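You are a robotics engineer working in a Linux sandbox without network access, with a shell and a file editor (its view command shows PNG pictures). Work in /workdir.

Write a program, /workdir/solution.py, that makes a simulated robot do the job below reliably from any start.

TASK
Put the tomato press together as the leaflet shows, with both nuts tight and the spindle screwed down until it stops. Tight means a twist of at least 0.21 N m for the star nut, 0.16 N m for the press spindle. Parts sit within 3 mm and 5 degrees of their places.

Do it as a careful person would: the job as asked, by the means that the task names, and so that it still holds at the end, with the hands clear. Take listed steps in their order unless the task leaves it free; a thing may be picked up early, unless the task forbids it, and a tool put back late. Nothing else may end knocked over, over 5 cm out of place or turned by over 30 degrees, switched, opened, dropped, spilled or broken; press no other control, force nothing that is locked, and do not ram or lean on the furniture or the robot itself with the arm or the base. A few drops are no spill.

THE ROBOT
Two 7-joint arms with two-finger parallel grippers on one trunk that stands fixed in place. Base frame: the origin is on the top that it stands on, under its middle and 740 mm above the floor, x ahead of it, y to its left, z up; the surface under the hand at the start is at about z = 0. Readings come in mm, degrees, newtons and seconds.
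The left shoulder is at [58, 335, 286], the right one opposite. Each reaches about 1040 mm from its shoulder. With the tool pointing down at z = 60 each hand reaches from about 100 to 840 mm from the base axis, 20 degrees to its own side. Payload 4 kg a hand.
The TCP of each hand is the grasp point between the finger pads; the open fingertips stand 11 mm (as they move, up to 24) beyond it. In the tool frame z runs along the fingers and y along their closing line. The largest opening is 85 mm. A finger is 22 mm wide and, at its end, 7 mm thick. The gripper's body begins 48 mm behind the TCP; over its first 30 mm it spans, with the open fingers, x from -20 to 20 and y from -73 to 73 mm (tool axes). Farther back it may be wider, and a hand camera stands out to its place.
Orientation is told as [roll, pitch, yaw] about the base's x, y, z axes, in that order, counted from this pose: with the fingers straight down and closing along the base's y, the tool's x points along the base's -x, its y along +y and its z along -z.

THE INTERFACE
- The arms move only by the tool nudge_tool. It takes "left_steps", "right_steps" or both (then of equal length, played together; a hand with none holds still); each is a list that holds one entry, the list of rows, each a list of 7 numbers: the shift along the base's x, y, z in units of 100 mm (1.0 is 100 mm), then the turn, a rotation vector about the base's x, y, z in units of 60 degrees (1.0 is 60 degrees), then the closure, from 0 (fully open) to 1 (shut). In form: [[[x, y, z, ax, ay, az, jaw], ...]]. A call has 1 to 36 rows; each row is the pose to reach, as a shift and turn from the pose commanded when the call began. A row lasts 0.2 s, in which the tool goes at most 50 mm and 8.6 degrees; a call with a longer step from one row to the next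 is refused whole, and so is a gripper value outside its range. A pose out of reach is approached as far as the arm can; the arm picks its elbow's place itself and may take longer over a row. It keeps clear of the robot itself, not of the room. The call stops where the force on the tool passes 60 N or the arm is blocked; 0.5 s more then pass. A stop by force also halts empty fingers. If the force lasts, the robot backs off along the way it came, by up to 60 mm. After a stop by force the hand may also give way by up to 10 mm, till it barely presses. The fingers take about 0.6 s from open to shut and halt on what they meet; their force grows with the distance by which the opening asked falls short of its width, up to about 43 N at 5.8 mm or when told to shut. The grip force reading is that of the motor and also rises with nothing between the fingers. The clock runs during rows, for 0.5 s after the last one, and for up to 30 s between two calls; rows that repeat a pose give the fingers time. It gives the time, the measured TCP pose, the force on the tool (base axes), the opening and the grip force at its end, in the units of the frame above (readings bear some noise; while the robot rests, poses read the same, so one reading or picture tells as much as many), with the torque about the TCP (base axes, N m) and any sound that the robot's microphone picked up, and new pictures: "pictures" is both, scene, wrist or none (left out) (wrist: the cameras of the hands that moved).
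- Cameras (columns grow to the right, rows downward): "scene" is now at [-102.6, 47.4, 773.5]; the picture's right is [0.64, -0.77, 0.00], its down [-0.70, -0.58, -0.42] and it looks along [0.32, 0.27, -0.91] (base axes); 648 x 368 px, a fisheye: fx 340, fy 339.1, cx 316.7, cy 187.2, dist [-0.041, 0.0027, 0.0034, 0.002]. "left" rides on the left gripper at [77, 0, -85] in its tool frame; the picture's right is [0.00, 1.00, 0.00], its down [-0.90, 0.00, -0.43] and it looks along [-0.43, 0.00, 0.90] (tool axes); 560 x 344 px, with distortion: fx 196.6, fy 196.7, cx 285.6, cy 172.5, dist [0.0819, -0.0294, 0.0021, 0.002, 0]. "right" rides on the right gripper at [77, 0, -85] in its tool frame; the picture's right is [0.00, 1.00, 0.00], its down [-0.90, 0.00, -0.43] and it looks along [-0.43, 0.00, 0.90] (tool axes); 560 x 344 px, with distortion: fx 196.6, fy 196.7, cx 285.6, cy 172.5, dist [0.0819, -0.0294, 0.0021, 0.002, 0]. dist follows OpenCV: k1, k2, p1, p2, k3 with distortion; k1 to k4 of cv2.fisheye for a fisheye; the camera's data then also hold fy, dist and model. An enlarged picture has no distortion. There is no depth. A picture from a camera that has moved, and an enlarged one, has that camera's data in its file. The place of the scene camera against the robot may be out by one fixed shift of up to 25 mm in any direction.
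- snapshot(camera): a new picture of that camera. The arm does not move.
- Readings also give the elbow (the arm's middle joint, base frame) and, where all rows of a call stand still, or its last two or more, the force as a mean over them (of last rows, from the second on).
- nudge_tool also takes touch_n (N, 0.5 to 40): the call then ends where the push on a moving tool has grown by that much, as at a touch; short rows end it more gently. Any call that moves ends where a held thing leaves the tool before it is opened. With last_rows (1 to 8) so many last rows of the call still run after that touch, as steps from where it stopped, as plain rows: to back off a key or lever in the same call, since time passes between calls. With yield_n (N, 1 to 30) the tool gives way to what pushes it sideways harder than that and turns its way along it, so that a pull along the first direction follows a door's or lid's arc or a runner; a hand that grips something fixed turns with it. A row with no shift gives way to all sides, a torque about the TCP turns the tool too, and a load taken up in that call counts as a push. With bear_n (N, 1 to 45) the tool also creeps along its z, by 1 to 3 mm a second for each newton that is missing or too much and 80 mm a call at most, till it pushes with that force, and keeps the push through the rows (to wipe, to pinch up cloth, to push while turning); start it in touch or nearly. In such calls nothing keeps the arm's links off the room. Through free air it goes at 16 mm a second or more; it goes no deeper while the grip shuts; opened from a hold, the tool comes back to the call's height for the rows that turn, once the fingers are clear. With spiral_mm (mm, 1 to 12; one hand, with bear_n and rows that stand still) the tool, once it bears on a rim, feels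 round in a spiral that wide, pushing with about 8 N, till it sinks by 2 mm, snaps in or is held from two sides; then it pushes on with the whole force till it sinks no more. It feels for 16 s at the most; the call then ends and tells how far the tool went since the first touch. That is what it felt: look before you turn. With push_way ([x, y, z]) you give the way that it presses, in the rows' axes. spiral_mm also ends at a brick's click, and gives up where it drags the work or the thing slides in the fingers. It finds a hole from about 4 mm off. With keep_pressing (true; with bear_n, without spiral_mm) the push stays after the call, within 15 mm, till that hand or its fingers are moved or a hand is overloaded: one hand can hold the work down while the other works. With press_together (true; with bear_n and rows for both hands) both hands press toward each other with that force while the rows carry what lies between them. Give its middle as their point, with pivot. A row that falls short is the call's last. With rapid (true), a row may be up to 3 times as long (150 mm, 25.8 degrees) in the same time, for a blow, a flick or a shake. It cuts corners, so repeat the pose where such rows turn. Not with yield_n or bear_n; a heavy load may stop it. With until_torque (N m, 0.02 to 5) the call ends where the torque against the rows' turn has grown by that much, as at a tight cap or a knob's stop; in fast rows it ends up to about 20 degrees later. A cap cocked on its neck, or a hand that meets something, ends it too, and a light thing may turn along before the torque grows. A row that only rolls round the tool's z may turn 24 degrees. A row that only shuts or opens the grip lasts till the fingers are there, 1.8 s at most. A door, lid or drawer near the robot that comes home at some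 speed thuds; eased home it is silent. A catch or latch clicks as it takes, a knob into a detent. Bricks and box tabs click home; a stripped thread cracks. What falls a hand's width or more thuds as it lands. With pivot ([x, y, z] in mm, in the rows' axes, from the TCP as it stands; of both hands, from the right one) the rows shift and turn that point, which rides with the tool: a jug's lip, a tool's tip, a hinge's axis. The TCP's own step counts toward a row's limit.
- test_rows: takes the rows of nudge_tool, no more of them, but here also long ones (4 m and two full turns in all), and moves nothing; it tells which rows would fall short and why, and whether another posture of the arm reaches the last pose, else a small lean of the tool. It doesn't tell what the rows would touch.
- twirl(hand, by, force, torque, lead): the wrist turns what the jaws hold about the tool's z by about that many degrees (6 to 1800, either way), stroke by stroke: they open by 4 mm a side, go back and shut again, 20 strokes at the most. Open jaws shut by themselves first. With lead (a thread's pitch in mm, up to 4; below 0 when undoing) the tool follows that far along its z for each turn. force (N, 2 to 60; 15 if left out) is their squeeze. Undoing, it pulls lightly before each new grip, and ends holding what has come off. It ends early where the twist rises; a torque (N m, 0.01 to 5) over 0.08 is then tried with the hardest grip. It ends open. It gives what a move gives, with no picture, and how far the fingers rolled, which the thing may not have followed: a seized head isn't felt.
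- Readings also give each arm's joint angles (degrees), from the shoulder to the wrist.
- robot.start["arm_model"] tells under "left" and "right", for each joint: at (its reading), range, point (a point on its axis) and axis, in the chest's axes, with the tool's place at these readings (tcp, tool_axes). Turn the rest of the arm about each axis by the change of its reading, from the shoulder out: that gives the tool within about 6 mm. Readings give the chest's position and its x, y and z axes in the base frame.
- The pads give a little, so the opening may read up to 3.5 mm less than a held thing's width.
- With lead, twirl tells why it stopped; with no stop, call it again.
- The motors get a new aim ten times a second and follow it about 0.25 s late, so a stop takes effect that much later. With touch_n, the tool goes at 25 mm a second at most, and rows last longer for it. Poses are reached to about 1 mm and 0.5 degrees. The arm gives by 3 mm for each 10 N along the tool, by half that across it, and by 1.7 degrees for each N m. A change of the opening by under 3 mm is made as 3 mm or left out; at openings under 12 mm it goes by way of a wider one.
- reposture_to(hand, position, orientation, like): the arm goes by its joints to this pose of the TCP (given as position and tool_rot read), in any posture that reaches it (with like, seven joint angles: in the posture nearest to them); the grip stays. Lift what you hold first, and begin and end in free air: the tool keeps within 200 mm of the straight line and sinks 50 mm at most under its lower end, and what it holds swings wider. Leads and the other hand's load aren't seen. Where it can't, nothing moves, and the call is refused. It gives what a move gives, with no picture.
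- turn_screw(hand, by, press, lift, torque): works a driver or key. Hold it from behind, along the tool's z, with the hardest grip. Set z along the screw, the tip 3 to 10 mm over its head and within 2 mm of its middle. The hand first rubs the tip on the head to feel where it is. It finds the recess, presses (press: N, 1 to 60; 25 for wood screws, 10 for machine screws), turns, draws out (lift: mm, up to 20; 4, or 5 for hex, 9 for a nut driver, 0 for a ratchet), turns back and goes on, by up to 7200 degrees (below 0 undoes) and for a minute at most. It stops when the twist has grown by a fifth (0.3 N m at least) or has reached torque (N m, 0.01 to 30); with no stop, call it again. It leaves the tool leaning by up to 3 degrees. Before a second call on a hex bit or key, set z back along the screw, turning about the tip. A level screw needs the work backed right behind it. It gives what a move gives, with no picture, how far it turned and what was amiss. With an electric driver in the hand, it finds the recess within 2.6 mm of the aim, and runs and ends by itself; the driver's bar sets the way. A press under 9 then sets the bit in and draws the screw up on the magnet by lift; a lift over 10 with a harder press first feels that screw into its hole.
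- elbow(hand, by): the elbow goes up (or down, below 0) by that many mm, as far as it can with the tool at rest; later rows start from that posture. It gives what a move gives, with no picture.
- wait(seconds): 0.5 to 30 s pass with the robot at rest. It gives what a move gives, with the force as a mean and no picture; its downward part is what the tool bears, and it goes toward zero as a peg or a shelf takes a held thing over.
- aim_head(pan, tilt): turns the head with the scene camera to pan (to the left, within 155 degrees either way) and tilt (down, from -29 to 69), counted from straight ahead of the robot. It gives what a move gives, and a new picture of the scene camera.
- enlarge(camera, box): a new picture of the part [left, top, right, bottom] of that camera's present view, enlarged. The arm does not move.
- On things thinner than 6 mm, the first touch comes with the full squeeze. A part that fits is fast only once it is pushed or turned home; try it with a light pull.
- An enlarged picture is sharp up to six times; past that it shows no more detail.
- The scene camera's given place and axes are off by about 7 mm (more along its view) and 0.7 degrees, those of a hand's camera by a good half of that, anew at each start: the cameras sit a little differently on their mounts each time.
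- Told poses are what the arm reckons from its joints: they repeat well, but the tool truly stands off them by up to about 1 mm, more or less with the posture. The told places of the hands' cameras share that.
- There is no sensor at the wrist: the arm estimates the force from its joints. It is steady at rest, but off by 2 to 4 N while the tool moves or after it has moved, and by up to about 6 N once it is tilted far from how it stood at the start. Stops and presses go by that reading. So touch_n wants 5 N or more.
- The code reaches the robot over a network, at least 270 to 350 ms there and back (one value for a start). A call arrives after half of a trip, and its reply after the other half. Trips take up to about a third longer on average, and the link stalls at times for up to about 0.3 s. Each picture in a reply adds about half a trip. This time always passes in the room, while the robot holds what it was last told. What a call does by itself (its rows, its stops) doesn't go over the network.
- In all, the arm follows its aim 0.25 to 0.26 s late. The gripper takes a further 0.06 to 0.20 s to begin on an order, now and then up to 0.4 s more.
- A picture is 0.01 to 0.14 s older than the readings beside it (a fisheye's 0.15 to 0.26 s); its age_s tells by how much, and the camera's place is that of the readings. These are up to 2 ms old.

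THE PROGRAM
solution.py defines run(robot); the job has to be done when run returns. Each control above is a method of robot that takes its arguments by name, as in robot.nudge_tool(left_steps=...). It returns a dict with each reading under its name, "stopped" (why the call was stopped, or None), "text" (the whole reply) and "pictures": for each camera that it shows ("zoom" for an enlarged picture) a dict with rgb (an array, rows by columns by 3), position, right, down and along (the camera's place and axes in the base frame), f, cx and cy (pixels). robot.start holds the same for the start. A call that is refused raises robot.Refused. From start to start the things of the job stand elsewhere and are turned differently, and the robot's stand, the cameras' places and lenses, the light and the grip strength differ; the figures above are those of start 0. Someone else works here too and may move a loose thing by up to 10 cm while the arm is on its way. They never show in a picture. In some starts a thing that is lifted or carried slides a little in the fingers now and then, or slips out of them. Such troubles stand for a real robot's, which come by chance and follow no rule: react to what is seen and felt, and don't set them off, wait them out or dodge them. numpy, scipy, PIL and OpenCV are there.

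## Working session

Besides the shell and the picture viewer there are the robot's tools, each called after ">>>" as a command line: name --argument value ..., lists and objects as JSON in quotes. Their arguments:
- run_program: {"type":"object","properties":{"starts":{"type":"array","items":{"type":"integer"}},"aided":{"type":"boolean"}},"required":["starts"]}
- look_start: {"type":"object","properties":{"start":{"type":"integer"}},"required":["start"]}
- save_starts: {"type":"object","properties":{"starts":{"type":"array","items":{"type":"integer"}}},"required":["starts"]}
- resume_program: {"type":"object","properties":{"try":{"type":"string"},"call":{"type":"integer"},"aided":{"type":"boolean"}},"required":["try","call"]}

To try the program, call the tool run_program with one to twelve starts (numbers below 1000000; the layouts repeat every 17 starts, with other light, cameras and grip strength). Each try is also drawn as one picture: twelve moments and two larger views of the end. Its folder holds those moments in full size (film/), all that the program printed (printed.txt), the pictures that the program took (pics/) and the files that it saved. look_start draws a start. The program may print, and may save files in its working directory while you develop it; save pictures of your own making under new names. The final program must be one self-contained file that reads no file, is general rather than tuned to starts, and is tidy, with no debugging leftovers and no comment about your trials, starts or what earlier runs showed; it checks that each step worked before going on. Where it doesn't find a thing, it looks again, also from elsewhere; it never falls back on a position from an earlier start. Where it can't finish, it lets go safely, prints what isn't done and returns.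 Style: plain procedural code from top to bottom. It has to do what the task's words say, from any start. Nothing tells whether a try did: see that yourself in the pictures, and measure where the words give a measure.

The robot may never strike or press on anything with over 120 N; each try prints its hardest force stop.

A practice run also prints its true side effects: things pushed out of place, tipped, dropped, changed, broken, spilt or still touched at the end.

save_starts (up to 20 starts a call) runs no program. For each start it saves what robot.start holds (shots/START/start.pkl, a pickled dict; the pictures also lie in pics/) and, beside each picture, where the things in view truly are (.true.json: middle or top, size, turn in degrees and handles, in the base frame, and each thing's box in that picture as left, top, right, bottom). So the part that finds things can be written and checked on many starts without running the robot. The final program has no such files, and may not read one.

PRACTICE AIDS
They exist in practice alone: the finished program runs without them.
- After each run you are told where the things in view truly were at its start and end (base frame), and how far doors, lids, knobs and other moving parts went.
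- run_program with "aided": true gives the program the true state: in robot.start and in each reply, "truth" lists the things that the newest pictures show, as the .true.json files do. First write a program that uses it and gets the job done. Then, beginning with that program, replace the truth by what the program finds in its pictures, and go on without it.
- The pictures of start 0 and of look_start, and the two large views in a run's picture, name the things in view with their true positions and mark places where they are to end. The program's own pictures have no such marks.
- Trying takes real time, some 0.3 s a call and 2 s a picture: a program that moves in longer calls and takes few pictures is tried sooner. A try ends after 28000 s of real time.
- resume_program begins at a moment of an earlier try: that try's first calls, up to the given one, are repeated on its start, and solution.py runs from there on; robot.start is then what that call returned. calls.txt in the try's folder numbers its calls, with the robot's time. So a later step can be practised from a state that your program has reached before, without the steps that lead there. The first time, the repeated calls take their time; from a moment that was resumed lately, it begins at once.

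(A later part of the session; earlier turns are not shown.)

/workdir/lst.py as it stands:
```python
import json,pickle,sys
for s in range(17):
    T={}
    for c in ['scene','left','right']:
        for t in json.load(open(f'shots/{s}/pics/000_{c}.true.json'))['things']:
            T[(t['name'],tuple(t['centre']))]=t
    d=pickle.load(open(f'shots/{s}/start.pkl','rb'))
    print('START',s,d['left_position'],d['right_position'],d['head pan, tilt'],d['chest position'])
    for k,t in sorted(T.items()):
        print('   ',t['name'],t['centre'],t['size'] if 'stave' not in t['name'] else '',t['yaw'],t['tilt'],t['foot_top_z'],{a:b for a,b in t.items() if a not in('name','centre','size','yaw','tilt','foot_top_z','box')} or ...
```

```bash
cd /workdir && cat src/j_handle.py src/k_job.py devrun.py x3.py build.py mock.py t34.py all.sh
```

```text
# ---------------------------------------------------------------- taking and setting down

def box_round(thing, margin):
    low, high, _ = bounds(thing)
    return grid(*zip(low - margin * (X + Y), high + margin * (X + Y)))


def examine(hand, thing, margin):
    """Look at a thing and at what is around it. Returns whether it is still there."""
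    notice([look(hand, box_round(thing, margin))], thing)
    return known(thing)


def feel(hand, goal, newtons=8, via=None):
    """Go slowly to the goal, or till the hand meets something. Returns how far short it ended."""
    start = tool_pose(hand)
    play(hand, line(start, goal, 5) if via is None else line(start, via, 5, 3) + line(via, goal, 5), touch_n=newtons)
    log('  feel', S['read']['stopped'], (tool_pose(hand) - goal)[:3, 3], force(hand))  #dev
    return distance(tool_pose(hand), goal)


def draw_back(hand, length=APPROACH):
    play(hand, line(tool_pose(hand), tool_pose(hand) @ shift(0, 0, -length), 20))


def pick(plan, seats):
    """Look at a thing from above and from near by, grip it and lift it. Returns the plan that it followed, or None."""
    hand, thing = plan['hand'], plan['thing']
    for height, margin in ((SAFE_HEIGHT, 110), (0, 20)):
        aim_jaws(hand, plan['grip']['opening'])
        if not go_over(hand, thing['pose'] @ plan['grip']['pose'], height, APPROACH) or not examine(hand, thing, margin):
            return None
        plan = plan_move(hand, thing, seats)
        if not plan:
            return None
    grip = plan['grip']
    tool, shifts = thing['pose'] @ grip['pose'], way_out(hand, thing, grip)
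    log(' pick', thing['kind'], hand, middle_of(thing), 'aim', plan['aim'], 'lean', lean(tool), 'open', grip['opening'], check(thing))  #dev
    aim_jaws(hand, grip['opening'])
    near = tool @ shift(0, 0, -APPROACH)
    if (distance(tool_pose(hand), near) > 6 or angle(tool_pose(hand), near) > 6) and not go_over(hand, tool, 0, APPROACH):
        return None
    if feel(hand, tool, via=tool @ shift(0, 0, 6 - APPROACH)) < 3:
        set_jaws(hand, 0)
        log('  gap', gap(hand), force(hand), (tool_pose(hand) - tool)[:3, 3])  #dev
        if -5 < gap(hand) - grip['width'] < 3:
            thing.update(hand=hand, grip=inv(grip['pose']), width=gap(hand))
            S['held'][hand] = thing
            corners = [tool_pose(hand)] + [shift(*step) @ tool for step in shifts]
            play(hand, [pose for a, b in zip(corners[:-1], corners[1:]) for pose in line(a, b, 14)])
            log('  lifted', gap(hand), force(hand), S['read']['left_wrist_torque'])  #dev
            return plan
        set_jaws(hand, grip['opening'])
    draw_back(hand)
    return None


def still_held(hand):
    """Whether the load is still between the fingers; if it isn't, it has to be found anew."""
    thing = S['held'][hand]
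    if thing and gap(hand) < thing['width'] - 4:
        log('  lost', thing['kind'], gap(hand))  #dev
        forget(thing)
        S['held'][hand] = None
    return S['held'][hand] is not None


def fit_load(thing, view):
    """The pose of a thing that may have slid or turned between the pads, and how well the view bears it out."""
    shape, tool = SHAPES[thing['kind']], view['tool']
    shifts = grid(span(-12, 12, 1), [0], span(-5, 17, 1)) @ tool[:3, :3].T
    turned = [tool @ turn(Y, a) @ thing['grip'] for a in span(-15, 15, 1 if shape['radius'] > 60 else 2.5)]
    scores = np.array([edge_scores(shape, pose, shifts, view, 1 / grain(view, tool[:3, 3]), 200)[0] for pose in turned])
    best = {len(turned) // 2, *np.argsort(-scores.max(1))[:3]}
    guesses = [tool @ thing['grip']] + [shift(*shifts[scores[n].argmax()]) @ turned[n] for n in best]
    fits = [fit(shape, guess, [view], [3, 0.4, 3, 0.3, 2, 0.3], reaches=(2.5, 1.6, 1.0, 0.6, 0.4), frame=inv(guess) @ tool) for guess in guesses]
    return max(fits, key=lambda each: each[1] - 0.01 * angle(each[0], guesses[0]) - 0.003 * distance(each[0], guesses[0]))


def check_load(hand):
    """See how the load sits between the fingers. Returns whether it is there."""
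    if not still_held(hand):
        return False
    thing = S['held'][hand]
    corners = apply(thing['grip'], SHAPES[thing['kind']]['corners'])
    view = look(hand, apply(tool_pose(hand), np.vstack([corners + 5 * X, corners + 12 * Z - 5 * X])))
    pose, support = fit_load(thing, view)
    change = inv(view['tool']) @ pose @ inv(thing['grip'])  #dev
    log('  load', thing['kind'], change[:3, 3], rotvec(np.eye(4), change), 'support', '%.2f' % support, check(dict(thing, pose=pose)))  #dev
    if support > 0.4:
        thing['grip'] = inv(view['tool']) @ pose
    return True


def let_go(hand, spare):
    """Open the fingers by this much and draw them off the load."""
    thing = S['held'][hand]
    thing.update(pose=tool_pose(hand) @ thing['grip'], hand=None, blur=1.0)
    S['held'][hand] = None
    set_jaws(hand, max(thing['width'], gap(hand)) + spare)
    draw_back(hand)


def set_down(plan):
    """Put the load on a free place from which the left hand can take it better. Returns whether it stands there."""
    hand, thing = plan['hand'], plan['thing']
    pose = best_spot(hand, thing, plan['grip'], tool_pose(hand), plan['aim'])[0]
    if pose is None or not go_over(hand, pose @ inv(thing['grip']), SAFE_HEIGHT):
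        return False
    notice([look(hand)])
    if not still_held(hand) or not go_over(hand, pose @ inv(thing['grip']), 18) or not check_load(hand):
        return False
    tool = pose @ inv(thing['grip'])
    play(hand, line(tool_pose(hand), shift(0, 0, 8) @ tool, 10))
    feel(hand, shift(0, 0, -1.5) @ tool, 6)
    let_go(hand, 12)
    thing['pose'] = pose
    return True


# ---------------------------------------------------------------- mounting

ENTRY = dict(plate=23, block=13, stave=23, hoop=12, yoke=24, nut=2, spindle=2)  # how far over its seat a part first meets the press


def press_pose():
    return things('base')[0]['pose']


def press_top():
    return max(bounds(thing)[1][2] for thing in things('base') + S['seated'])


def locate_press(hand):
    """Fit the base closely to a new picture. Returns whether it is there."""
    base = things('base')[0]
    view = look(hand, apply(base['pose'], np.vstack([ring(95, 32, 12), [[-POST, 0, 112], [POST, 0, 112]]])))
    pose, support = fit(SHAPES['base'], base['pose'], [view], [3, 3, 1, 0.1, 0.1, 2], blocks_of(neighbours(base)), (5, 3, 2, 1.2, 0.8, 0.6))
    log('  base', (pose - base['pose'])[:3, 3], rotvec(base['pose'], pose), pose[2, 3], 'support', '%.2f' % support, check(dict(base, pose=pose)))  #dev
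    if support > 0.35:
        base.update(pose=pose, blur=0.1)
        follow_base()
    return support > 0.35


def sits(hand, thing):
    """Whether a new picture shows a part on its seat."""
    view = look(hand, box_round(thing, 15))
    pose, support = fit(SHAPES[thing['kind']], thing['pose'], [view], [3, 3, 3, 2, 2, 2], blocks_of(neighbours(thing)))
    log('  sits', (inv(press_pose()) @ pose)[:3, 3] - thing['seat'][:3, 3], rotvec(thing['pose'], pose), 'support', '%.2f' % support, check(thing))  #dev
    return True


def mount(plan, seats):
    """Put the load on its seat in the press. Returns whether it sits there."""
    hand, thing = plan['hand'], plan['thing']
    kind = thing['kind']
    seat = best_seat(hand, thing, plan['grip'], tool_pose(hand), seats)[0]
    if not go_over(hand, press_pose() @ seat @ inv(thing['grip']), press_top() + 14) or not check_load(hand) or not locate_press(hand):
        return False
    tool = press_pose() @ seat @ inv(thing['grip'])
    play(hand, line(tool_pose(hand), shift(0, 0, tool_pose(hand)[2, 3] - tool[2, 3]) @ tool, 10))
    if feel(hand, shift(0, 0, ENTRY[kind] + 7) @ tool) > 3 or not check_load(hand) or not locate_press(hand):
        return False
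    tool = press_pose() @ seat @ inv(thing['grip'])
    play(hand, line(tool_pose(hand), shift(0, 0, ENTRY[kind] + 5) @ tool, 10))
    short = feel(hand, shift(0, 0, -12) @ tool)
    log('  seat height', (inv(press_pose()) @ tool_pose(hand) @ thing['grip'])[:3, 3] - seat[:3, 3])  #dev
    if short > 12 + ENTRY[kind] / 2 and kind not in ('nut', 'spindle'):
        play(hand, [tool_pose(hand)] * 3, bear_n=12, spiral_mm=4, push_way=[0, 0, -1])
        log('  spiral', S['read']['text'][:300], (inv(press_pose()) @ tool_pose(hand) @ thing['grip'])[:3, 3] - seat[:3, 3])  #dev
    if kind in ('nut', 'spindle'):
        for _ in range(8):
            reply = command('twirl', hand=hand, by=720, force=20, torque=0.26 if kind == 'nut' else 0.2, lead=1.25 if kind == 'nut' else 2)
            log('  twirl', reply['text'][:900], tool_pose(hand)[:3, 3], check(thing))  #dev
            if 'twist' in reply['text'] or reply['stopped']:
                break
    let_go(hand, 8)
    thing['seat'] = seat
    S['seated'].append(thing)
    follow_base()
    return sits(hand, thing)


# ---------------------------------------------------------------- the job

LOOKOUT_HEIGHT = 430.0
# for each hand, the lookouts round its arm's foot: bearing, distance and the fingers' lean
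LOOKOUTS = dict(right=[(-5, 380, -20), (35, 380, -10), (72, 380, -5)],
                left=[(88, 430, -25), (70, 260, 0), (48, 430, -25), (8, 380, -15), (-35, 360, -5), (-62, 300, 5)])
PARKED = dict(right=(0, 300), left=(60, 330))
JOB = [('plate', 0), ('block', 0)] + [('stave', n) for n in range(10)] + [('hoop', 0), ('yoke', 0), ('nut', 0), ('nut', 1), ('spindle', 0)]


def lookout(hand, bearing, reach, tilt=0):
    return from_polar(hand, [[bearing, reach, LOOKOUT_HEIGHT, 0, tilt, 0]])[0]


def park(hand):
    travel(hand, lookout(hand, *PARKED[hand]))
    note_rest(hand)


def survey():
    """Views of the whole table from both hands."""
    views = []
    for hand in ('right', 'left'):
        aim_jaws(hand, 0)
        for spot in LOOKOUTS[hand]:
            if travel(hand, lookout(hand, *spot)):
                views.append(look(hand))
        if hand == 'right':
            park(hand)
    return views


def begin(robot):
    """Learn where the cameras sit, raise the hands, and find the room and all that is on the table."""
    S.update(robot=robot, read=robot.start, arm=robot.start['arm_model'], chest=np.array(robot.start['chest position']),
             held=dict(left=None, right=None), jaw=dict(left=0.0, right=0.0), rods=dict(left=[], right=[]), seated=[], table={},
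             clutter=np.full((MAP_SIZE, MAP_SIZE), 99, np.float32))
    S['things'] = [dict(kind='trunk', pose=np.eye(4))] + [dict(kind='column', arm=hand, pose=shift(*arm_foot(hand))) for hand in SIDE]
    S['camera'] = {hand: inv(tool_pose(hand)) @ camera_pose(robot.start['pictures'][hand]) for hand in SIDE}
    for hand in SIDE:
        S['camera'][hand] = true_camera(hand, robot.enlarge(camera=hand, box=[135, 150, 435, 334])['pictures']['zoom'])[0]
        aim_jaws(hand, 0)
        play(hand, line(tool_pose(hand), shift(0, 0, LOOKOUT_HEIGHT - tool_pose(hand)[2, 3]) @ tool_pose(hand)))
    views = survey()
    learn_table_tone(views)
    for view in views:
        sort_colours(view)
    S['things'].append(find_room(views))
    S['things'] += find_leaflets(views)
    notice(views)
    map_clutter(views)


def choose(kind, seats):
    """The plan for the handiest thing of this kind, with the left hand if it can."""
    order = sorted(loose(kind), key=lambda thing: (lean(thing['pose']) > 45, np.linalg.norm(middle_of(thing)[:2] - arm_foot('left')) - 10 * middle_of(thing)[2]))
    for hand in SIDE:
        for thing in order:
            plan = plan_move(hand, thing, seats)
            if plan:
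                return plan
    return None


def do_step(kind, place):
    """Bring a part of this kind to its place in the press. Returns whether it sits there."""
    seats = seats_for(kind, place)
    for _ in range(6):
        plan = choose(kind, seats)
        if not plan:
            return False
        plan = pick(plan, seats)
        if plan and (set_down(plan) if plan['aim'] else mount(plan, seats)) and not plan['aim']:
            return True
        if S['held']['left'] or S['held']['right']:
            return False
    return False


def run(robot):
    begin(robot)
    for kind, place in JOB:
        log('STEP', kind, place)  #dev
        if not do_step(kind, place):
            print('Not done: the %s and what follows it.' % kind)
            break
import pickle,time,sys
NAMES={'basket stave':'stave','basket hoop':'hoop','press base':'base','press yoke':'yoke','pressing plate':'plate','star nut':'nut','thrust block':'block'}
def log(*a):
    open('log.txt','a').write('%.0f '%S['read']['t']+' '.join(str(np.round(x,1)) if isinstance(x,(float,np.ndarray,np.floating)) else str(x) for x in a).replace('\n',' | ')+'\n')
def truths():
    t=S.get('truth') or []
    return t['things'] if isinstance(t,dict) else t
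def check(thing):
    c=[t for t in truths() if NAMES.get(t['name'])==thing['kind']]
    if not c: return ''
    t=min(c,key=lambda t:np.linalg.norm(np.array(t['centre'])-middle_of(thing)))
    return 'TRUE-est %s yaw %s tilt %s z %s'%(np.round(np.array(t['centre'])-middle_of(thing),1),t['yaw'],t['tilt'],t['foot_top_z'])
def keep(hand,reply):
    S['truth']=reply.get('truth'); picture=reply['pictures']['zoom']
    p=dict(picture,hand=hand,gap=gap(hand),tool=tool_pose(hand),tag=sys._getframe(2).f_code.co_name,t=S['read']['t'],camera=S['camera'][hand],keys=[k for k in reply],q={h:joints(h) for h in SIDE},
           things=[{k:v for k,v in t.items() if k!='bounds'} for t in S['things']],truth=truths(),table=S['table'])
    p['rgb']=cv2.imencode('.png',p['rgb'])[1]
    S['npic']=S.get('npic',-1)+1; log('    pic',S['npic'],p['tag'])
    pickle.dump(p,open('views.pkl','ab'))
BASES={0: [209.0, 643.0], 1: [393.0, 300.0], 2: [322.0, 300.0], 3: [393.0, 229.0], 4: [252.0, 229.0], 5: [266.0, 540.0], 6: [274.0, 492.0], 7: [393.0, 300.0], 8: [266.0, 490.0], 9: [266.0, 590.0], 10: [193.0, 593.0], 11: [266.0, 490.0], 12: [266.0, 590.0], 13: [100.0, 606.0], 14: [266.0, 590.0], 15: [322.0, 300.0], 16: [393.0, 300.0]}
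def layout(robot):
    t=robot.start['truth']; t=t['things'] if isinstance(t,dict) else t
    c=[x['centre'][:2] for x in t if x['name']=='press base'][0]
    return min(BASES,key=lambda s:np.linalg.norm(np.array(BASES[s])-c))
_run=run
def run(robot):
    JOB[:]={2:[('plate',0),('block',0),('yoke',0)],9:[('yoke',0),('nut',0)],8:[('yoke',0),('spindle',0)]}[layout(robot)]
    _run(robot)
"""build.py [FILE]: src/*.py (+ devrun.py + FILE) -> solution.py;  build.py final: strip dev lines"""
import sys,glob,re
a=sys.argv[1] if len(sys.argv)>1 else None
s=''.join(open(f).read() for f in sorted(glob.glob('/workdir/src/*.py')))
if a=='final': s=''.join(l for l in s.splitlines(True) if not l.rstrip().endswith('#dev'))
else: s+='\n'+open('/workdir/devrun.py').read()+(open(a).read() if a else '')
compile(s,'solution.py','exec'); open('/workdir/solution.py','w').write(s); print(len(s.splitlines()),'lines')
"""Kinematic mock of the robot with perfect sight: runs the real planning code offline."""
from t27 import *
import dev, copy
G=vars(dev)
class Refused(Exception): pass
M=dict(verbose=False)
def publish():
    r=dict(S['read'],stopped=None,text='twist',t=M['t'])
    for h in SIDE:
        T=forward(h,M['q'][h][None])[0][0]
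        r[h+'_position']=T[:3,3].tolist(); r[h+'_tool_rot']=Rotation.from_matrix(T[:3,:3]@DOWN[:3,:3]).as_euler('xyz',degrees=True).tolist()
        r[h+'_joint angles']=M['q'][h].tolist(); r[h+'_finger_gap']=M['gap'][h]
    return r
class Robot:
    Refused=Refused
    def nudge_tool(self,**k):
        h='left' if 'left_steps' in k else 'right'; rows=np.array(k[h+'_steps'][0]); T0=tool_pose(h); last=T0
        for row in rows:
            T=twist(np.r_[0,0,0,np.radians(row[3:6]*60)])@T0; T[:3,3]=T0[:3,3]+100*row[:3]
            if 'touch_n' in k and M.get('stop') is not None and T[2,3]<M['stop']: T[2,3]=M['stop']
            q,miss,pl=solve(h,T,M['q'][h][None],6); M['q'][h]=q[0]
            if miss[0]>2: M['notes'].append('short%.0f'%miss[0])
            M['t']+=max(.2,distance(last,T)/25) if 'touch_n' in k else .2; last=T
        M['t']+=.85
        want=85*(1-rows[-1,6]); T=forward(h,M['q'][h][None])[0][0]
        if want<M['gap'][h]:
            held=S['held'][h]; w=M['gap'][h] if held else 0
            if not held and want==0 and len(rows)==2:
                for th in loose(*COUNTS):
                    for g in grips_on(th['kind']):
                        P=th['pose']@g['pose']
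                        if distance(P,T)<2 and angle(P,T)<2: w=g['width']
            want=max(want,w)
        M['gap'][h]=want
        return publish()
    def reposture_to(self,hand,position,orientation,like):
        M['nrep']=M.get('nrep',0)+1; M['t']+=1+np.abs(M['q'][hand]-like).max()/20; M['q'][hand]=np.array(like); return publish()
    def twirl(self,**k):
        M['t']+=40; return publish()
def mock_look(hand,points=None):
    M['t']+=.5
    for th in filter(None,S['held'].values()): th['pose']=tool_pose(th['hand'])@th['grip']
def mlog(*a):
    if M['verbose']: print('%.0f'%M['t'],*[np.round(x,1) if isinstance(x,(float,np.ndarray)) else x for x in a])
def complete(s):
    """replace the seen parts by the truth where the survey missed or misplaced them"""
    for t in truth(s):
        k=NAMES.get(t['name'])
        if k in ('yoke','nut') and len(things(k))<COUNTS[k] and all(np.linalg.norm(middle_of(x)-t['centre'])>20 for x in things(k)):
            S['things'].append(dict(kind=k,blur=1,pose=shift(*t['centre'][:2],0)@turn(Z,t['yaw'])))
def start(s,verbose=False):
    model(s); complete(s); M.update(t=40.,notes=[],verbose=verbose,gap=dict(left=0.,right=0.),q={h:joints(h) for h in SIDE})
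    S.update(robot=Robot(),jaw=dict(left=1.,right=1.))
    G.update(look=mock_look,notice=lambda *a,**k:None,check_load=lambda h:(mock_look(h),still_held(h))[1],locate_press=lambda h:(mock_look(h),True)[1],log=mlog,sits=lambda *a:True,check=lambda t:'')
    S['read']=publish()
    for h in ('right','left'):
        play(h,line(tool_pose(h),shift(0,0,LOOKOUT_HEIGHT-tool_pose(h)[2,3])@tool_pose(h)))
    survey_()
    M['t']=40.
survey_=G['job_survey']


def wrap_(name):
    f=G[name]
    def g(hand,*a,**k):
        r=f(hand,*a,**k)
        if (r is None or r is False) and M['verbose'] and (name!='way_by_rows' or len(a[-1])>1):
            print('   NO',name,hand,*[(to_polar(hand,x).round() if x.shape==(4,4) else x.round()) if isinstance(x,np.ndarray) else x for x in a])
        return r
    G[name]=g
for n_ in ('way_up','way_by_joints','way_by_rows','go_over','travel'): wrap_(n_)
from mock import *
def sim(s,verbose=False):
    start(s,verbose); out=[]; t0=time.time()
    for kind,place in JOB:
        t=M['t']; M['notes']=[]
        if verbose: print('STEP',kind,place)
        M['stop']=None; ok=do_step(kind,place)
        out.append(f"{kind[:2]}{M['t']-t:.0f}"+''.join('/'+n for n in sorted(set(M['notes'])))+('' if ok else 'FAIL'+str([middle_of(t).round().astype(int).tolist() for t in things(kind) if 'seat' not in t][:2])+('HELD' if S['held']['left'] or S['held']['right'] else '')))
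        if not ok:
            th=S['held']['left'] or S['held']['right'] or (loose(kind) or [None])[0]; S['held']=dict(left=None,right=None)
            if th: th.update(hand=None,seat=seats_for(kind,place)[0]); S['seated'].append(th); follow_base()
    print(s,'cpu',round(time.time()-t0),'t',round(M['t']),'rep',M.pop('nrep',0),' '.join(out),flush=True)
for s in [int(a) for a in sys.argv[1:]]: sim(s,len(sys.argv)==2)
python3 $1 0 1 2 3 4 5 6 7 8 > /tmp/o1 2>&1 &  python3 $1 9 10 11 12 13 14 15 16 > /tmp/o2 2>&1; wait; cat /tmp/o1 /tmp/o2 | cut -c1-${2:-500}
```

```bash
cd /workdir && cat dev.py t27.py t30.py t24.py; python3 lst.py | cut -c1-400 | head -60; ls runs runs/012_start9 runs/012_start9/pics | head -60; nproc; free -g
```

```text
import json,pickle,glob,sys,time,os
for _f in sorted(glob.glob('/workdir/src/[a-y]_*.py')): exec(compile(open(_f).read(),_f,'exec'))
job_survey=survey
np.set_printoptions(precision=2,suppress=True,linewidth=170)
MOUNT=np.eye(4); MOUNT[:3,:3]=np.array([[0,1,0],[-.9028,0,-.43],[-.43,0,.9028]]).T; MOUNT[:3,3]=77,0,-85
def rawview(p,rgb,fix=np.eye(4),opening=85.2):
    cam=np.eye(4); cam[:3,:3]=np.array([p['right'],p['down'],p['along']]).T; cam[:3,3]=p['position']
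    c=cam@fix
    v=dict(told=cam,eye=c[:3,3],axes=c[:3,:3],f=p['f'],centre=np.array([p['cx'],p['cy']])-.5,tone=tones(rgb),rgb=rgb)
    v['open']=np.pad(np.ones((340,556),np.uint8),2)
    if opening is not None: v['open']&=~covered(v,[(hand_solids(opening)[:7],c@inv(MOUNT))],3)
    return v
def loadview(f,fix=np.eye(4),opening=85.2):
    return rawview(json.load(open(f[:-4]+'.json')),cv2.imread(f)[...,::-1].copy(),fix,opening)
def setfix(v,fix):
    c=v['told']@fix; v['eye']=c[:3,3]; v['axes']=c[:3,:3]
def overlay(v,items,sc=2,others=(),gamma=1):
    im=cv2.resize((255*(v['rgb'][...,::-1]/255.)**gamma).astype('u1'),None,fx=sc,fy=sc,interpolation=cv2.INTER_CUBIC)
    for n,(sh,pose) in enumerate(items):
        i=shown_edges(sh,pose,v,others); i=i[in_sight(v,apply(pose,sh['points'][i]))] if len(i) else i; px=project(v,apply(pose,sh['points'][i]))[0]
        for p in (px+.5)*sc-.5: cv2.circle(im,(int(round(p[0])),int(round(p[1]))),1,[(0,255,0),(255,255,0),(255,0,255),(0,255,255)][n%4],-1)
    return im
def sheet(ims,cols,f='/workdir/pics/a.png'):
    H=max(i.shape[0] for i in ims);W=max(i.shape[1] for i in ims)
    M=np.zeros(((len(ims)+cols-1)//cols*H,cols*W,3),np.uint8)
    for k,i in enumerate(ims): M[k//cols*H:k//cols*H+i.shape[0],k%cols*W:k%cols*W+i.shape[1]]=i
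    cv2.imwrite(f,M)
def plane(v,o,a,b,ur,vr,s,gs=10,gamma=1):
    U,V=np.meshgrid(np.arange(ur[0],ur[1],1/s),np.arange(vr[0],vr[1],1/s))
    im=lookup(v['rgb'][...,::-1].copy(),project(v,np.array(o)+U[...,None]*np.array(a)+V[...,None]*np.array(b))[0])
    im=(255*(im/255.)**gamma).astype('u1'); g=im.copy()
    for x in range(-600,600,gs):
        cv2.line(g,(int((x-ur[0])*s),0),(int((x-ur[0])*s),5000),(0,255,255),1);cv2.line(g,(0,int((x-vr[0])*s)),(5000,int((x-vr[0])*s)),(0,255,255),1)
    im=cv2.addWeighted(im,.75,g,.25,0)
    for x in range(-600,600,gs):
        cv2.putText(im,str(x),(int((x-ur[0])*s)-8,10),0,.33,(255,255,0));cv2.putText(im,str(x),(0,int((x-vr[0])*s)+3),0,.33,(255,255,0))
    return im
from scipy.optimize import least_squares
import builtins
def parfit(build,par,free,views,fixes=None,reaches=(4,3,2,1.5,1,.7,.7),verbose=True):
    """build(par)->[(shape,pose)]; fixes: name->list of views whose hand-eye twist is par[name+i]"""
    G=globals(); par=dict(par)
    def setcams(p):
        for n,vs in (fixes or {}).items():
            for v in vs: setfix(v,twist(np.array([p[n+str(i)] for i in range(6)])*np.repeat([1,np.pi/180],3)))
    for reach in reaches:
        rec=[]; G['round']=lambda x:(rec.append(builtins.round(x)),rec[-1])[1]
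        items=build(par); setcams(par); obs=[]
        for v in views:
            for n,(sh,pose) in enumerate(items):
                if 'only' in v and n not in v['only']: continue
                i=shown_edges(sh,pose,v,[(s['solids'],q) for m,(s,q) in enumerate(items) if m!=n and 'only' not in v])
                if len(i): i=i[in_sight(v,apply(pose,sh['points'][i]))]
                if len(i)<3: continue
                px,nm,off,cl,dp=find_edges(v,apply(pose,sh['points'][i]),sh['along'][i]@pose[:3,:3].T,reach)
                obs.append((v,n,i,px+nm*off[:,None],nm,np.sqrt(cl)*dp/v['f']))
        def res(x):
            p=dict(par,**dict(zip(free,x))); it=iter(rec); G['round']=lambda x:next(it)
            items=build(p); setcams(p)
            return np.concatenate([((project(v,apply(items[n][1],items[n][0]['points'][i]))[0]-px)*nm).sum(1)*w for v,n,i,px,nm,w in obs]+[(x-x0)*.05])
        x0=np.array([par[k] for k in free],float)
        r=least_squares(res,x0,loss='cauchy',f_scale=reach/5,max_nfev=6,diff_step=None)
        par.update(zip(free,r.x)); del G['round']
    setcams(par)
    if verbose: print('med',np.median(np.abs(r.fun)).round(3),{k:float(np.round(par[k],2)) for k in free})
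    return par
def told_mount(start,hand):
    d=pickle.load(open(f'/workdir/shots/{start}/start.pkl','rb')); S['read']=d; p=d['pictures'][hand]
    return inv(tool_pose(hand))@rawview(p,p['rgb'])['told']
def six(p,n): return twist(np.array([p[n+str(i)] for i in range(6)])*np.repeat([1,np.pi/180],3))
def fingers(p):
    L=[]
    for s in (1,-1):
        m=np.array([1,s,1])
        for pts in ([[11,p['yi'],6],[11,p['yi'],p['zb']],[11,p['yo'],p['zb']],[11,p['yo'],p['zt']],[11,p['yi'],p['zt']]],
                    [[-11,p['fy'],6],[-11,p['fy'],-20]],[[7,p['fy'],p['zf']],[-6,p['fy'],p['zf']]],
                    [[11,0,p['mv']],[11,p['m1'],p['mz']],[11,p['m2'],p['mz']],[11,p['m2'],p['mz']-2.5]]):
            L.append((np.array(pts)*m,X))
        L.append((closed(ring(p['hr'],0,8))[:,[2,0,1]]+[11,s*p['hy'],p['hz']],X))
    return make_shape([cuboid(-1,1,-1,1,-200,-199,'dark','')],L,1.5)
def records(run):
    out=[]; f=open(f'/workdir/runs/{run}/views.pkl','rb')
    while True:
        try: out.append(pickle.load(f))
        except EOFError: return out
def setup(start):
    joint_table.cache_clear()
    d=pickle.load(open(f'/workdir/shots/{start%17}/start.pkl','rb'))
    S.update(read=dict(d),arm=d['arm_model'],chest=np.array(d['chest position']),things=[],held=dict(left=None,right=None),jaw=dict(left=0.,right=0.),told={},camera={})
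def view_of(p,hand=True):
    S.setdefault('camera',{})[p['hand']]=p['camera']
    v=make_view(p['hand'],p['tool'],dict(p,rgb=cv2.imdecode(p['rgb'],1)),p['gap'] if hand else None); v['told']=camera_pose(p); return v
def truth(start):
    T={}
    for c in ['scene','left','right']:
        for t in json.load(open(f'/workdir/shots/{start%17}/pics/000_{c}.true.json'))['things']: T[(t['name'],tuple(t['centre']))]=t
    return list(T.values())
def log(*a): print(*a)
def run_of(s): return f'009_start{s}' if s<9 else f'010_start{s}'
PAL=np.zeros((256,3),'u1'); PAL[[1,2,4,8,16,32,64]]=[(90,90,90),(0,220,255),(0,90,150),(0,0,255),(160,0,0),(255,255,255),(0,120,0)]
def survey(s):
    setup(s); S['table']={}; V=[view_of(p) for p in records(run_of(s)) if p['tag']=='survey']
    learn_table_tone(V); [sort_colours(v) for v in V]; return V

NAMES={'basket stave':'stave','basket hoop':'hoop','press base':'base','press yoke':'yoke','pressing plate':'plate','star nut':'nut','thrust block':'block'}
def true_of(p,thing):
    c=[t for t in p['truth'] if NAMES.get(t['name'])==thing['kind']]
    if not c: return ''
    t=min(c,key=lambda t:np.linalg.norm(np.array(t['centre'])-middle_of(thing)))
    return 'TRUE-est %s yaw %s tilt %s z %s'%(np.round(np.array(t['centre'])-middle_of(thing),1),t['yaw'],t['tilt'],t['foot_top_z'])
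from t24 import *
import dev
dev.log=lambda *a:None
def model(s):
    f=f'/tmp/model{s}.pkl'
    if not os.path.exists(f):
        V=survey(s); S['seated']=[]
        S['things']=[find_room(V),dict(kind='trunk',pose=np.eye(4))]+[dict(kind='column',arm=h,pose=shift(*arm_foot(h))) for h in SIDE]; S['things']+=find_leaflets(V)
        notice(V); map_clutter(V); compare(s); pickle.dump((S['things'],S['clutter']),open(f,'wb'))
    setup(s); S['things'],S['clutter']=pickle.load(open(f,'rb')); S['seated']=[]; S['rods']=dict(left=[],right=[])
if __name__=='__main__':
    for s in [int(a) for a in sys.argv[1:]]: model(s)
from dev import *
# show pictures of a run: t30.py run i j k ...
R=records(sys.argv[1]); ims=[]
for i in sys.argv[2:]:
    p=R[int(i)]; v=view_of(p)
    im=overlay(v,[(SHAPES[t['kind']],t['pose']) for t in p['things'] if t['kind'] in COUNTS],1.4)
    cv2.putText(im,i+' '+p['tag'],(5,15),0,.5,(255,255,255)); ims.append(im)
sheet(ims,2)
from dev import *
import dev
NAMES={'basket stave':'stave','basket hoop':'hoop','press base':'base','press yoke':'yoke','pressing plate':'plate','star nut':'nut','thrust block':'block'}
def compare(s):
    out=[]
    for t in truth(s):
        k=NAMES.get(t['name']); 
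        if not k: continue
        c=np.array(t['centre']); m=[middle_of(x) for x in things(k)]
        d=[np.linalg.norm(x-c) for x in m]
        if not d or min(d)>9: out.append(f"{k}@{c.astype(int).tolist()}:"+(str((m[np.argmin(d)]-c).round().astype(int).tolist()) if d else 'none'))
    r=things('room')[0]['pose']; print(s,r[:2,3].round(),heading(r[:,0]).round(1),len(things('leaflet')),{k:len(things(k)) for k in COUNTS if len(things(k))!=COUNTS[k]},out)
if __name__=='__main__':
  ims=[]; args=[int(a) for a in sys.argv[1:]]
  if len(args)!=1: dev.log=lambda *a:None
  for s in args or range(17):
    V=survey(s); t=time.time()
    S['things']=[find_room(V),dict(kind='trunk',pose=np.eye(4))]+[dict(kind='column',pose=shift(*arm_foot(h))) for h in SIDE]; S['things']+=find_leaflets(V)
    S['seated']=[]; notice(V); T=time.time()-t; R=[unexplained(v) for v in V]
    compare(s); 
    if len(args)==1:
        print(np.round(T,1)); sheet([overlay(v,[(SHAPES[t['kind']],t['pose']) for t in things(*COUNTS)],1.5) for v in (V[-5],V[-3],V[-1])]+[cv2.resize(PAL[v['colour']]*v['open'][...,None],None,fx=1.5,fy=1.5) for v in (R[-5],)],2)
START 0 [470.1, 618.9, 288.6] [376.4, 8.8, 268.5] [39.5, 65.2] [-0.1, 0.1, 285.8]
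    basket hoop [230.0, 361.0, 8.0] [148.0, 148.0, 16.0] -96.0 0 [0.0, 17.0] 
    basket stave [10.0, 999.0, 5.0]  133.0 90 [0.0, 10.0] 
    basket stave [35.0, 890.0, 5.0]  -133.0 90 [0.0, 10.0] 
    basket stave [291.0, 1078.0, 5.0]  65.0 90 [0.0, 10.0] 
    basket stave [315.0, 952.0, 10.0]  -141.0 90 [0.0, 20.0] 
    basket stave [352.0, 1081.0, 11.0]  0.0 90 [0.0, 21.0] 
    basket stave [357.0, 960.0, 5.0]  -132.0 90 [0.0, 10.0] 
    basket stave [384.0, 699.0, 50.0]  117.0 0 [0.0, 100.0] 
    basket stave [390.0, 1029.0, 5.0]  7.0 90 [0.0, 10.0] 
    basket stave [393.0, 845.0, 5.0]  146.0 90 [0.0, 10.0] 
    basket stave [434.0, 787.0, 5.0]  21.0 90 [0.0, 10.0] 
    press base [209.0, 643.0, 56.0] [302.0, 204.0, 112.0] -95.0 0 [0.0, 112.0] 
    press yoke [197.0, 1166.0, 32.0] [300.0, 30.0, 64.0] 6.0 0 [0.0, 64.0] 
    pressing plate [67.0, 215.0, 34.0] [101.0, 101.0, 68.0] 88.0 0 [0.0, 68.0] 
    star nut [368.0, 607.0, 11.0] [30.0, 30.0, 22.0] 131.0 0 [0.0, 22.0] 
    thrust block [234.0, 164.0, 23.0] [40.0, 40.0, 45.0] 86.0 0 [0.0, 45.0] 
START 1 [421.3, 468.8, 341.0] [375.6, 22.5, 337.6] [44.3, 68.4] [-0.0, -0.0, 286.0]
    basket hoop [187.0, 147.0, 8.0] [148.0, 148.0, 16.0] -137.0 0 [0.0, 17.0] 
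    basket stave [346.0, 504.0, 5.0]  23.0 90 [0.0, 10.0] 
    basket stave [479.0, 619.0, 5.0]  123.0 90 [0.0, 10.0] 
    basket stave [522.0, 233.0, 5.0]  127.0 90 [0.0, 10.0] 
    basket stave [573.0, 428.0, 50.0]  -70.0 0 [0.0, 100.0] 
    basket stave [675.0, 524.0, 50.0]  -98.0 0 [0.0, 100.0] 
    basket stave [702.0, 701.0, 5.0]  -124.0 90 [0.0, 10.0] 
    basket stave [706.0, 415.0, 5.0]  -94.0 90 [0.0, 10.0] 
    basket stave [716.0, 390.0, 14.0]  168.0 80 [-1.0, 28.0] 
    basket stave [746.0, 450.0, 5.0]  89.0 90 [0.0, 10.0] 
    basket stave [766.0, 370.0, 5.0]  -11.0 90 [0.0, 10.0] 
    press base [393.0, 300.0, 56.0] [302.0, 204.0, 112.0] -135.0 0 [0.0, 112.0] 
    press yoke [654.0, 435.0, 32.0] [300.0, 30.0, 64.0] -135.0 0 [0.0, 64.0] 
    pressing plate [-77.0, 125.0, 34.0] [101.0, 101.0, 68.0] -62.0 0 [0.0, 68.0] 
    star nut [100.0, -8.0, 11.0] [30.0, 30.0, 22.0] 48.0 0 [0.0, 22.0] 
    thrust block [192.0, -138.0, 23.0] [40.0, 40.0, 45.0] 167.0 0 [0.0, 45.0] 
START 2 [434.0, 572.3, 295.5] [371.3, 62.4, 257.8] [18.8, 68.8] [0.1, -0.0, 285.9]
    basket hoop [100.0, 167.0, 8.0] [148.0, 148.0, 16.0] -144.0 0 [0.0, 17.0] 
    basket stave [304.0, 619.0, 5.0]  -92.0 90 [0.0, 10.0] 
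    basket stave [340.0, 707.0, 50.0]  -98.0 0 [0.0, 100.0] 
    basket stave [370.0, 559.0, 5.0]  -69.0 90 [0.0, 10.0] 
    basket stave [437.0, 770.0, 5.0]  86.0 90 [0.0, 10.0] 
    basket stave [501.0, 447.0, 21.0]  -123.0 70 [-1.0, 44.0] 
    basket stave [598.0, 362.0, 5.0]  56.0 90 [0.0, 10.0] 
    basket stave [614.0, 721.0, 5.0]  -178.0 90 [0.0, 10.0] 
    basket stave [685.0, 605.0, 5.0]  -168.0 90 [0.0, 10.0] 
    basket stave [720.0, 313.0, 5.0]  -140.0 90 [0.0, 10.0] 
    basket stave [774.0, 434.0, 5.0]  126.0 90 [0.0, 10.0] 
    press base [322.0, 300.0, 56.0] [302.0, 204.0, 112.0] -135.0 0 [0.0, 112.0] 
    press yoke [583.0, 435.0, 32.0] [300.0, 30.0, 64.0] -135.0 0 [0.0, 64.0] 
    pressing plate [-133.0, 194.0, 34.0] [101.0, 101.0, 68.0] 53.0 0 [0.0, 68.0] 
    star nut [480.0, 193.0, 11.0] [30.0, 30.0, 22.0] -38.0 0 [0.0, 22.0] 
    thrust block [48.0, -111.0, 23.0] [40.0, 40.0, 45.0] -86.0 0 [0.0, 45.0] 
START 3 [442.8, 579.3, 330.3] [374.5, 37.3, 302.3] [37.2, 68.8] [0.1, 0.0, 285.7]
    basket hoop [186.0, 73.0, 8.0] [148.0, 148.0, 16.0] -134.0 0 [0.0, 17.0] 
    basket stave [352.0, 494.0, 5.0]  165.0 90 [0.0, 10.0] 
    basket stave [414.0, 568.0, 50.0]  70.0 0 [0.0, 100.0] 
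    basket stave [417.0, 697.0, 5.0]  -44.0 90 [0.0, 10.0] 
    basket stave [513.0, 387.0, 31.0]  149.0 90 [26.0, 36.0] 
    basket stave [566.0, 610.0, 5.0]  111.0 90 [0.0, 10.0] 
    basket stave [580.0, 199.0, 5.0]  -57.0 90 [0.0, 10.0] 
    basket stave [604.0, 400.0, 5.0]  -66.0 90 [0.0, 10.0] 
runs:
002_start1
003_start11
004_start16
005_start11
006_start11
006_start12
006_start5
006_start8
007_start12
007_start4
008_start11
009_start0
009_start1
009_start2
009_start3
009_start4
009_start5
009_start6
009_start7
009_start8
010_start10
010_start11
010_start12
010_start13
010_start14
010_start15
010_start16
010_start9
011_start16
011_start2
011_start8
011_start9
012_start2
012_start8
012_start9

runs/012_start9:
calls.txt
film
film.png
log.txt
pics
printed.txt
solution.py
views.pkl

runs/012_start9/pics:
000_left.json
000_left.png
000_right.json
000_right.png
000_scene.json
000_scene.png
001_zoom.json
001_zoom.png
003_zoom.json
003_zoom.png
008_zoom.json
008_zoom.png
2
               total        used        free      shared  buff/cache   available
Mem:               3           0           3           0           0           3
Swap:              0           0           0Exception ignored on flushing sys.stdout:
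BrokenPipeError: [Errno 32] Broken pipe
```

View /workdir/start0/pics/000_scene.png

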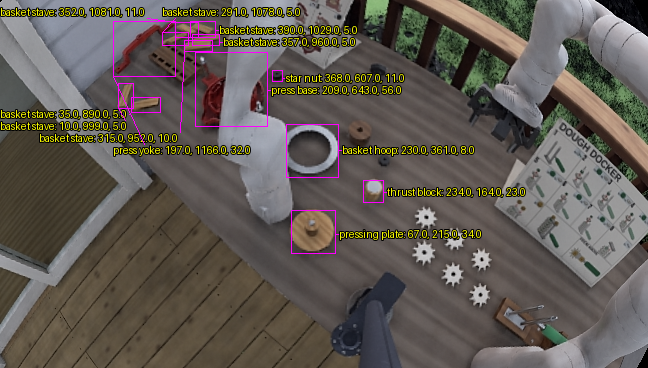

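```bash
cd /workdir && ls /tmp/model*.pkl | wc -l; time sh all.sh t34.py 420; grep -h twirl runs/012_start9/log.txt | tail -1 | cut -c1-1200; tail -5 runs/012_start9/calls.txt | cut -c1-600
```

```text
17
0 cpu 7 t 732 rep 17 pl58 bl33 st30 st64 st59 st57 st22FAIL[[9, 998, 5], [390, 1030, 5]] st0FAIL[[390, 1030, 5], [354, 959, 5]] st0FAIL[[354, 959, 5], [370, 774, 5]] st0FAIL[[370, 774, 5], [291, 1079, 5]] st84 st0FAIL[[291, 1079, 5]] ho50 yo0FAIL[[197, 1166, 32]] nu68 nu66 sp102
1 cpu 9 t 979 rep 28 pl49 bl28 st31 st31 st59 st73 st0FAIL[[479, 622, 5], [703, 704, 5]] st56 st0FAIL[[723, 390, 5], [767, 373, 5]] st87 st85 st81 ho31 yo28 nu99 nu92 sp110
2 cpu 8 t 981 rep 26 pl52 bl29 st33 st83 st60 st63 st85 st63 st54 st61 st59 st57 ho52 yo31 nu68 nu65 sp24FAIL[[69, -142, 18]]
3 cpu 7 t 916 rep 15 pl28 bl25 st34 st67 st54 st82 st55 st76 st78 st55 st0FAIL[[607, 400, 5], [714, 645, 5]] st0FAIL[[714, 645, 5]] ho27 yo28 nu99 nu66 sp102
4 cpu 10 t 928 rep 42 pl0FAIL[[-125, -77, 33]] bl29 st42 st72 st79 st79 st65 st68 st57 st23FAIL[[532, 646, 5], [323, 636, 5]] st0FAIL[[323, 636, 5], [607, 235, 5]] st65 ho23FAIL[[-95, 142, 8]]HELD yo42 nu65 nu65 sp115
5 cpu 7 t 886 rep 26 pl37 bl29 st67 st59 st64 st53 st64 st92 st54 st77 st59 st0FAIL[[300, 779, 5]] ho32 yo28 nu65 nu67 sp0FAIL[[95, 219, 18]]
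6 cpu 13 t 1168 rep 29 pl28 bl51 st64 st64 st59 st59 st54 st57 st80 st83 st67 st83 ho30 yo29 nu92 nu123FAIL[[296, 3, 11]] sp105
7 cpu 7 t 846 rep 17 pl48 bl28 st61 st80 st0FAIL[[589, 280, 5], [331, -57, 5]] st0FAIL[[331, -57, 5], [496, 674, 5]] st79 st57 st60 st0FAIL[[658, 535, 5], [836, 578, 5]] st76 st0FAIL[[836, 578, 5]] ho55 yo32 nu65 nu97 sp68
8 cpu 7 t 928 rep 25 pl28 bl30 st27 st28 st61 st53 st77 st61 st63 st80 st60 st0FAIL[] ho28 yo29 nu94 nu65 sp102
9 cpu 9 t 1043 rep 28 pl31 bl25 st31 st59 st56 st54 st56 st100 st56 st74 st63 st61 ho55 yo39 nu69 nu69 sp104
10 cpu 5 t 685 rep 17 pl32 bl29 st39 st29 st27 st28 st31 st55 st0FAIL[[280, 1076, 5], [96, 1050, 5]] st0FAIL[[96, 1050, 5], [0, 842, 5]] st0FAIL[[0, 842, 5], [96, 986, 5]] st60 ho53 yo28 nu65 nu68 sp102
11 cpu 7 t 1017 rep 22 pl34 bl29 st56 st56 st83 st55 st58 st87 st62 st78 st56 st0FAIL[[208, 1047, 5]] ho61 yo28 nu70 nu68 sp97
12 cpu 8 t 860 rep 16 pl30 bl32 st65 st61 st56 st57 st68 st78 st55 st54 st0FAIL[[308, 825, 5], [395, 846, 5]] st0FAIL[[395, 846, 5]] ho53 yo28 nu88 nu71 sp24FAIL[[199, 147, 18]]
13 cpu 7 t 954 rep 28 pl39 bl42 st57 st54 st54 st75 st56 st73 st77 st57 st67 st0FAIL[[451, 808, 5]] ho34 yo0FAIL[[439, 1008, 32]] nu67 nu72 sp90
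14 cpu 8 t 960 rep 20 pl31 bl29 st60 st58 st60 st82 st58 st73 st77 st81 st59 st0FAIL[[153, 852, 5]] ho53 yo29 nu71 nu0FAIL[] sp99
15 cpu 7 t 987 rep 28 pl50 bl29 st65 st56 st61 st58 st76 st74 st77 st60 st60/short7 st0FAIL[[446, 599, 5]] ho27 yo29 nu89 nu71 sp66
16 cpu 7 t 908 rep 21 pl28 bl74 st33 st29 st59 st62 st85 st66 st79 st77 st82 st0FAIL[[652, 726, 5]] ho27 yo28 nu68 nu72 sp0FAIL[[96, 21, 18]]
320   twirl t: 319.7 | left_position: [276.4, 453.6, 135.1] | left_tool_rot: [1.0, -4.7, 108.6] | left_wrist_force: [2.3, -1.1, 1.2] | left_mean force: [2.21, -1.0, 1.1] | left_wrist_torque: [-0.09, 0.31, 0.12] | left_finger_gap: 41.6 | left_gripper_force: 0.1 | left_joint angles: [-77.3, 22.6, -66.8, 133.8, 37.1, 45.0, 54.8] | left_elbow: [85.1, 485.0, 676.9] | right_position: [360.4, -330.8, 429.3] | right_tool_rot: [0.0, 0.2, 179.9] | right_wrist_force: [-0.3, 1.3, 1.0] | right_mean force: [-0.39, 1.37, 1.0] | right_wrist_torque: [-0.12, 0.11, -0.05] | right_finger_gap: 0.0 | right_gripper_force: 35.0 | right_joint angles: [24.1, -2.7, 23.1, 86.5, 1.0, 95.8, -0.9] | right_elbow: [46.8, -342.0, 706.0] | chest position: [0.0, -0.1, 285.9] | chest axes: [[1.0, 0.0, 0.0], [0.0, 1.0, 0.0], [0.0, 0.0, 1.0]] | head pan, tilt: [38.3, 56.1] | fingers rolled: 1.0 | strokes: 2 | stopped: the twist at the wrist rose to the torque asked for [276.4 453.6 135.1] TRUE-est [ 137.    53.1 -117.6] yaw -51.0 tilt 0 z [0.0, 22.0]
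71 307.7 s twirl
72 319.7 s twirl
73 321.1 s nudge_tool
74 322.4 s nudge_tool
75 322.7 s enlarge
real	1m17.711s
user	2m17.565s
sys	0m0.147s
```

```bash
cd /workdir && grep -h twirl runs/012_start9/log.txt | sed 's/.*head pan, tilt//' ; grep -h twirl runs/012_start9/log.txt | cut -c1-330;  grep -v "fit \|new \|pic \|twirl" runs/012_start9/log.txt | cut -c1-220 | tail -28; cat runs/012_start9/printed.txt | head -30
```

```text
: [38.3, 56.1] | fingers rolled: 720.0 | strokes: 5 [276.6 453.5 137.6] TRUE-est [ 137.    53.1 -117.6] yaw -51.0 tilt 0 z [0.0, 22.0]
: [38.3, 56.1] | fingers rolled: 720.0 | strokes: 6 [276.8 453.3 135.5] TRUE-est [ 137.    53.1 -117.6] yaw -51.0 tilt 0 z [0.0, 22.0]
: [38.3, 56.1] | fingers rolled: 720.0 | strokes: 6 [276.6 453.4 135.1] TRUE-est [ 137.    53.1 -117.6] yaw -51.0 tilt 0 z [0.0, 22.0]
: [38.3, 56.1] | fingers rolled: 1.0 | strokes: 2 | stopped: the twist at the wrist rose to the torque asked for [276.4 453.6 135.1] TRUE-est [ 137.    53.1 -117.6] yaw -51.0 tilt 0 z [0.0, 22.0]
183   twirl t: 183.1 | left_position: [276.6, 453.5, 137.6] | left_tool_rot: [-0.2, -4.8, 119.8] | left_wrist_force: [0.5, -1.3, 0.0] | left_mean force: [0.41, -1.56, -0.03] | left_wrist_torque: [0.05, 0.15, 0.08] | left_finger_gap: 41.6 | left_gripper_force: 0.1 | left_joint angles: [-22.9, 9.0, 1.4, 135.3, 7.7, 36.2, 78.2] | l
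246   twirl t: 245.6 | left_position: [276.8, 453.3, 135.5] | left_tool_rot: [0.6, -5.0, 119.3] | left_wrist_force: [1.6, -0.8, 0.5] | left_mean force: [1.43, -1.05, 0.0] | left_wrist_torque: [-0.02, 0.19, -0.04] | left_finger_gap: 41.6 | left_gripper_force: 0.1 | left_joint angles: [-73.4, 20.0, -60.9, 133.4, 33.0, 43.5, 48.9] 
308   twirl t: 307.7 | left_position: [276.6, 453.4, 135.1] | left_tool_rot: [0.7, -5.0, 119.2] | left_wrist_force: [1.4, -1.4, 1.1] | left_mean force: [0.95, -1.25, 0.23] | left_wrist_torque: [0.06, 0.23, 0.05] | left_finger_gap: 41.6 | left_gripper_force: 0.0 | left_joint angles: [-75.4, 21.8, -64.2, 133.4, 35.3, 44.8, 46.1] |
320   twirl t: 319.7 | left_position: [276.4, 453.6, 135.1] | left_tool_rot: [1.0, -4.7, 108.6] | left_wrist_force: [2.3, -1.1, 1.2] | left_mean force: [2.21, -1.0, 1.1] | left_wrist_torque: [-0.09, 0.31, 0.12] | left_finger_gap: 41.6 | left_gripper_force: 0.1 | left_joint angles: [-77.3, 22.6, -66.8, 133.8, 37.1, 45.0, 54.8] | 
52 leaflet 0.4 [ 421.8 -375.7] -0.1
52 leaflet 0.4 [491.3 592.9] -3.2
52 STEP yoke 0
78  pick yoke left [475.1 968.4  32. ] aim None lean 15.0 open 33.6 TRUE-est [ 0.9  0.6 -0. ] yaw -62.0 tilt 0 z [0.0, 64.0]
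81   feel None [0.1 0.3 0.7] [-0.1 -1.4  0.1]
83   gap 22.1 [ 1.3 -1.5 -0.7] [0.  0.4 0.6]
84   lifted 22.1 [ 2.7  0.2 -2.9] [-0.4, 0.2, 0.2]
94   load yoke [ 0.2 -0.1  2.1] [-0.1 -0.2  0.2] support 0.85 TRUE-est [0.6 0.1 0.9] yaw 90.0 tilt 1 z [124.0, 189.0]
94   base [ 3.  -0.3 -1. ] [0.  0.  0.2] -1.0 support 0.93 TRUE-est [2.2 1.1 0.9] yaw -90.0 tilt 0 z [0.0, 112.0]
98   feel None [-0.5 -0.5  0.8] [ 1.1  0.2 -2.3]
98   load yoke [-0.1  0.   0.3] [-0.  -0.1 -0. ] support 0.85 TRUE-est [ 0.5  1.  -0. ] yaw 90.0 tilt 1 z [119.0, 184.0]
98   base [ 0.2 -0.7  0.2] [-0.   0.   0.3] -0.7 support 0.88 TRUE-est [1.9 1.8 0.7] yaw -90.0 tilt 0 z [0.0, 112.0]
102   feel stopped in row 8 (left hand): the force on the tool changed by as much as was asked; the commanded pose now lies on the row's line, as far along as the tool got [ 0.3  0.4 12.1] [ 1.4 -0.4 -1.6]
102   seat height [-0.1  0.3  0.2]
105   sits [-0.5  0.6 -1. ] [ 0.4 -0.2  0.2] support 0.70 TRUE-est [0.9 0.8 0.5] yaw 90.0 tilt 0 z [88.0, 152.0]
105 STEP nut 0
113  pick nut left [381.1 121.1  11. ] aim None lean 0.0 open 40 TRUE-est [ 30.9 386.9   0. ] yaw -51.0 tilt 0 z [0.0, 22.0]
116   feel None [-0.3 -0.4 -0.5] [ 1.7 -1.2  0. ]
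117   gap 27.7 [ 1.9 -1.5  0.5] [-0.3 -0.5 -0. ]
119   lifted 27.7 [ 1.8 -1.1 -1.1] [0.02, 0.38, 0.03]
122   load nut [ 1.6 -0.1  0.7] [ 0.  -4.9 -0. ] support 0.78 TRUE-est [ 137.    55.5 -165. ] yaw -51.0 tilt 0 z [0.0, 22.0]
122   base [ 0.   1.5 -0.5] [-0.   0.  -0.1] -1.2 support 0.83 TRUE-est [1.9 0.2 1.2] yaw -90.0 tilt 0 z [0.0, 112.0]
127   feel None [-0.1  0.2 -0. ] [ 0.4 -0.3  0. ]
127   load nut [-0.2 -0.   0.2] [0.  0.3 0. ] support 0.81 TRUE-est [ 137.    53.1 -117.6] yaw -51.0 tilt 0 z [0.0, 22.0]
127   base [ 0.   0.1 -0.7] [-0.   0.  -0.1] -1.9 support 0.83 TRUE-est [1.8 0.1 1.9] yaw -90.0 tilt 0 z [0.0, 112.0]
131   feel stopped in row 4 (left hand): the force on the tool changed by as much as was asked; the commanded pose now lies on the row's line, as far along as the tool got [ 1.1 -0.5 11.1] [ 3.3 -1.5 -0.3]
131   seat height [ 0.5  1.2 -0.9]
322   sits [ 1.8  1.  -4.4] [ 0.4  0.1 -0. ] support 0.82 TRUE-est [ 136.9   53.  -108.1] yaw -51.0 tilt 0 z [0.0, 22.0]
```

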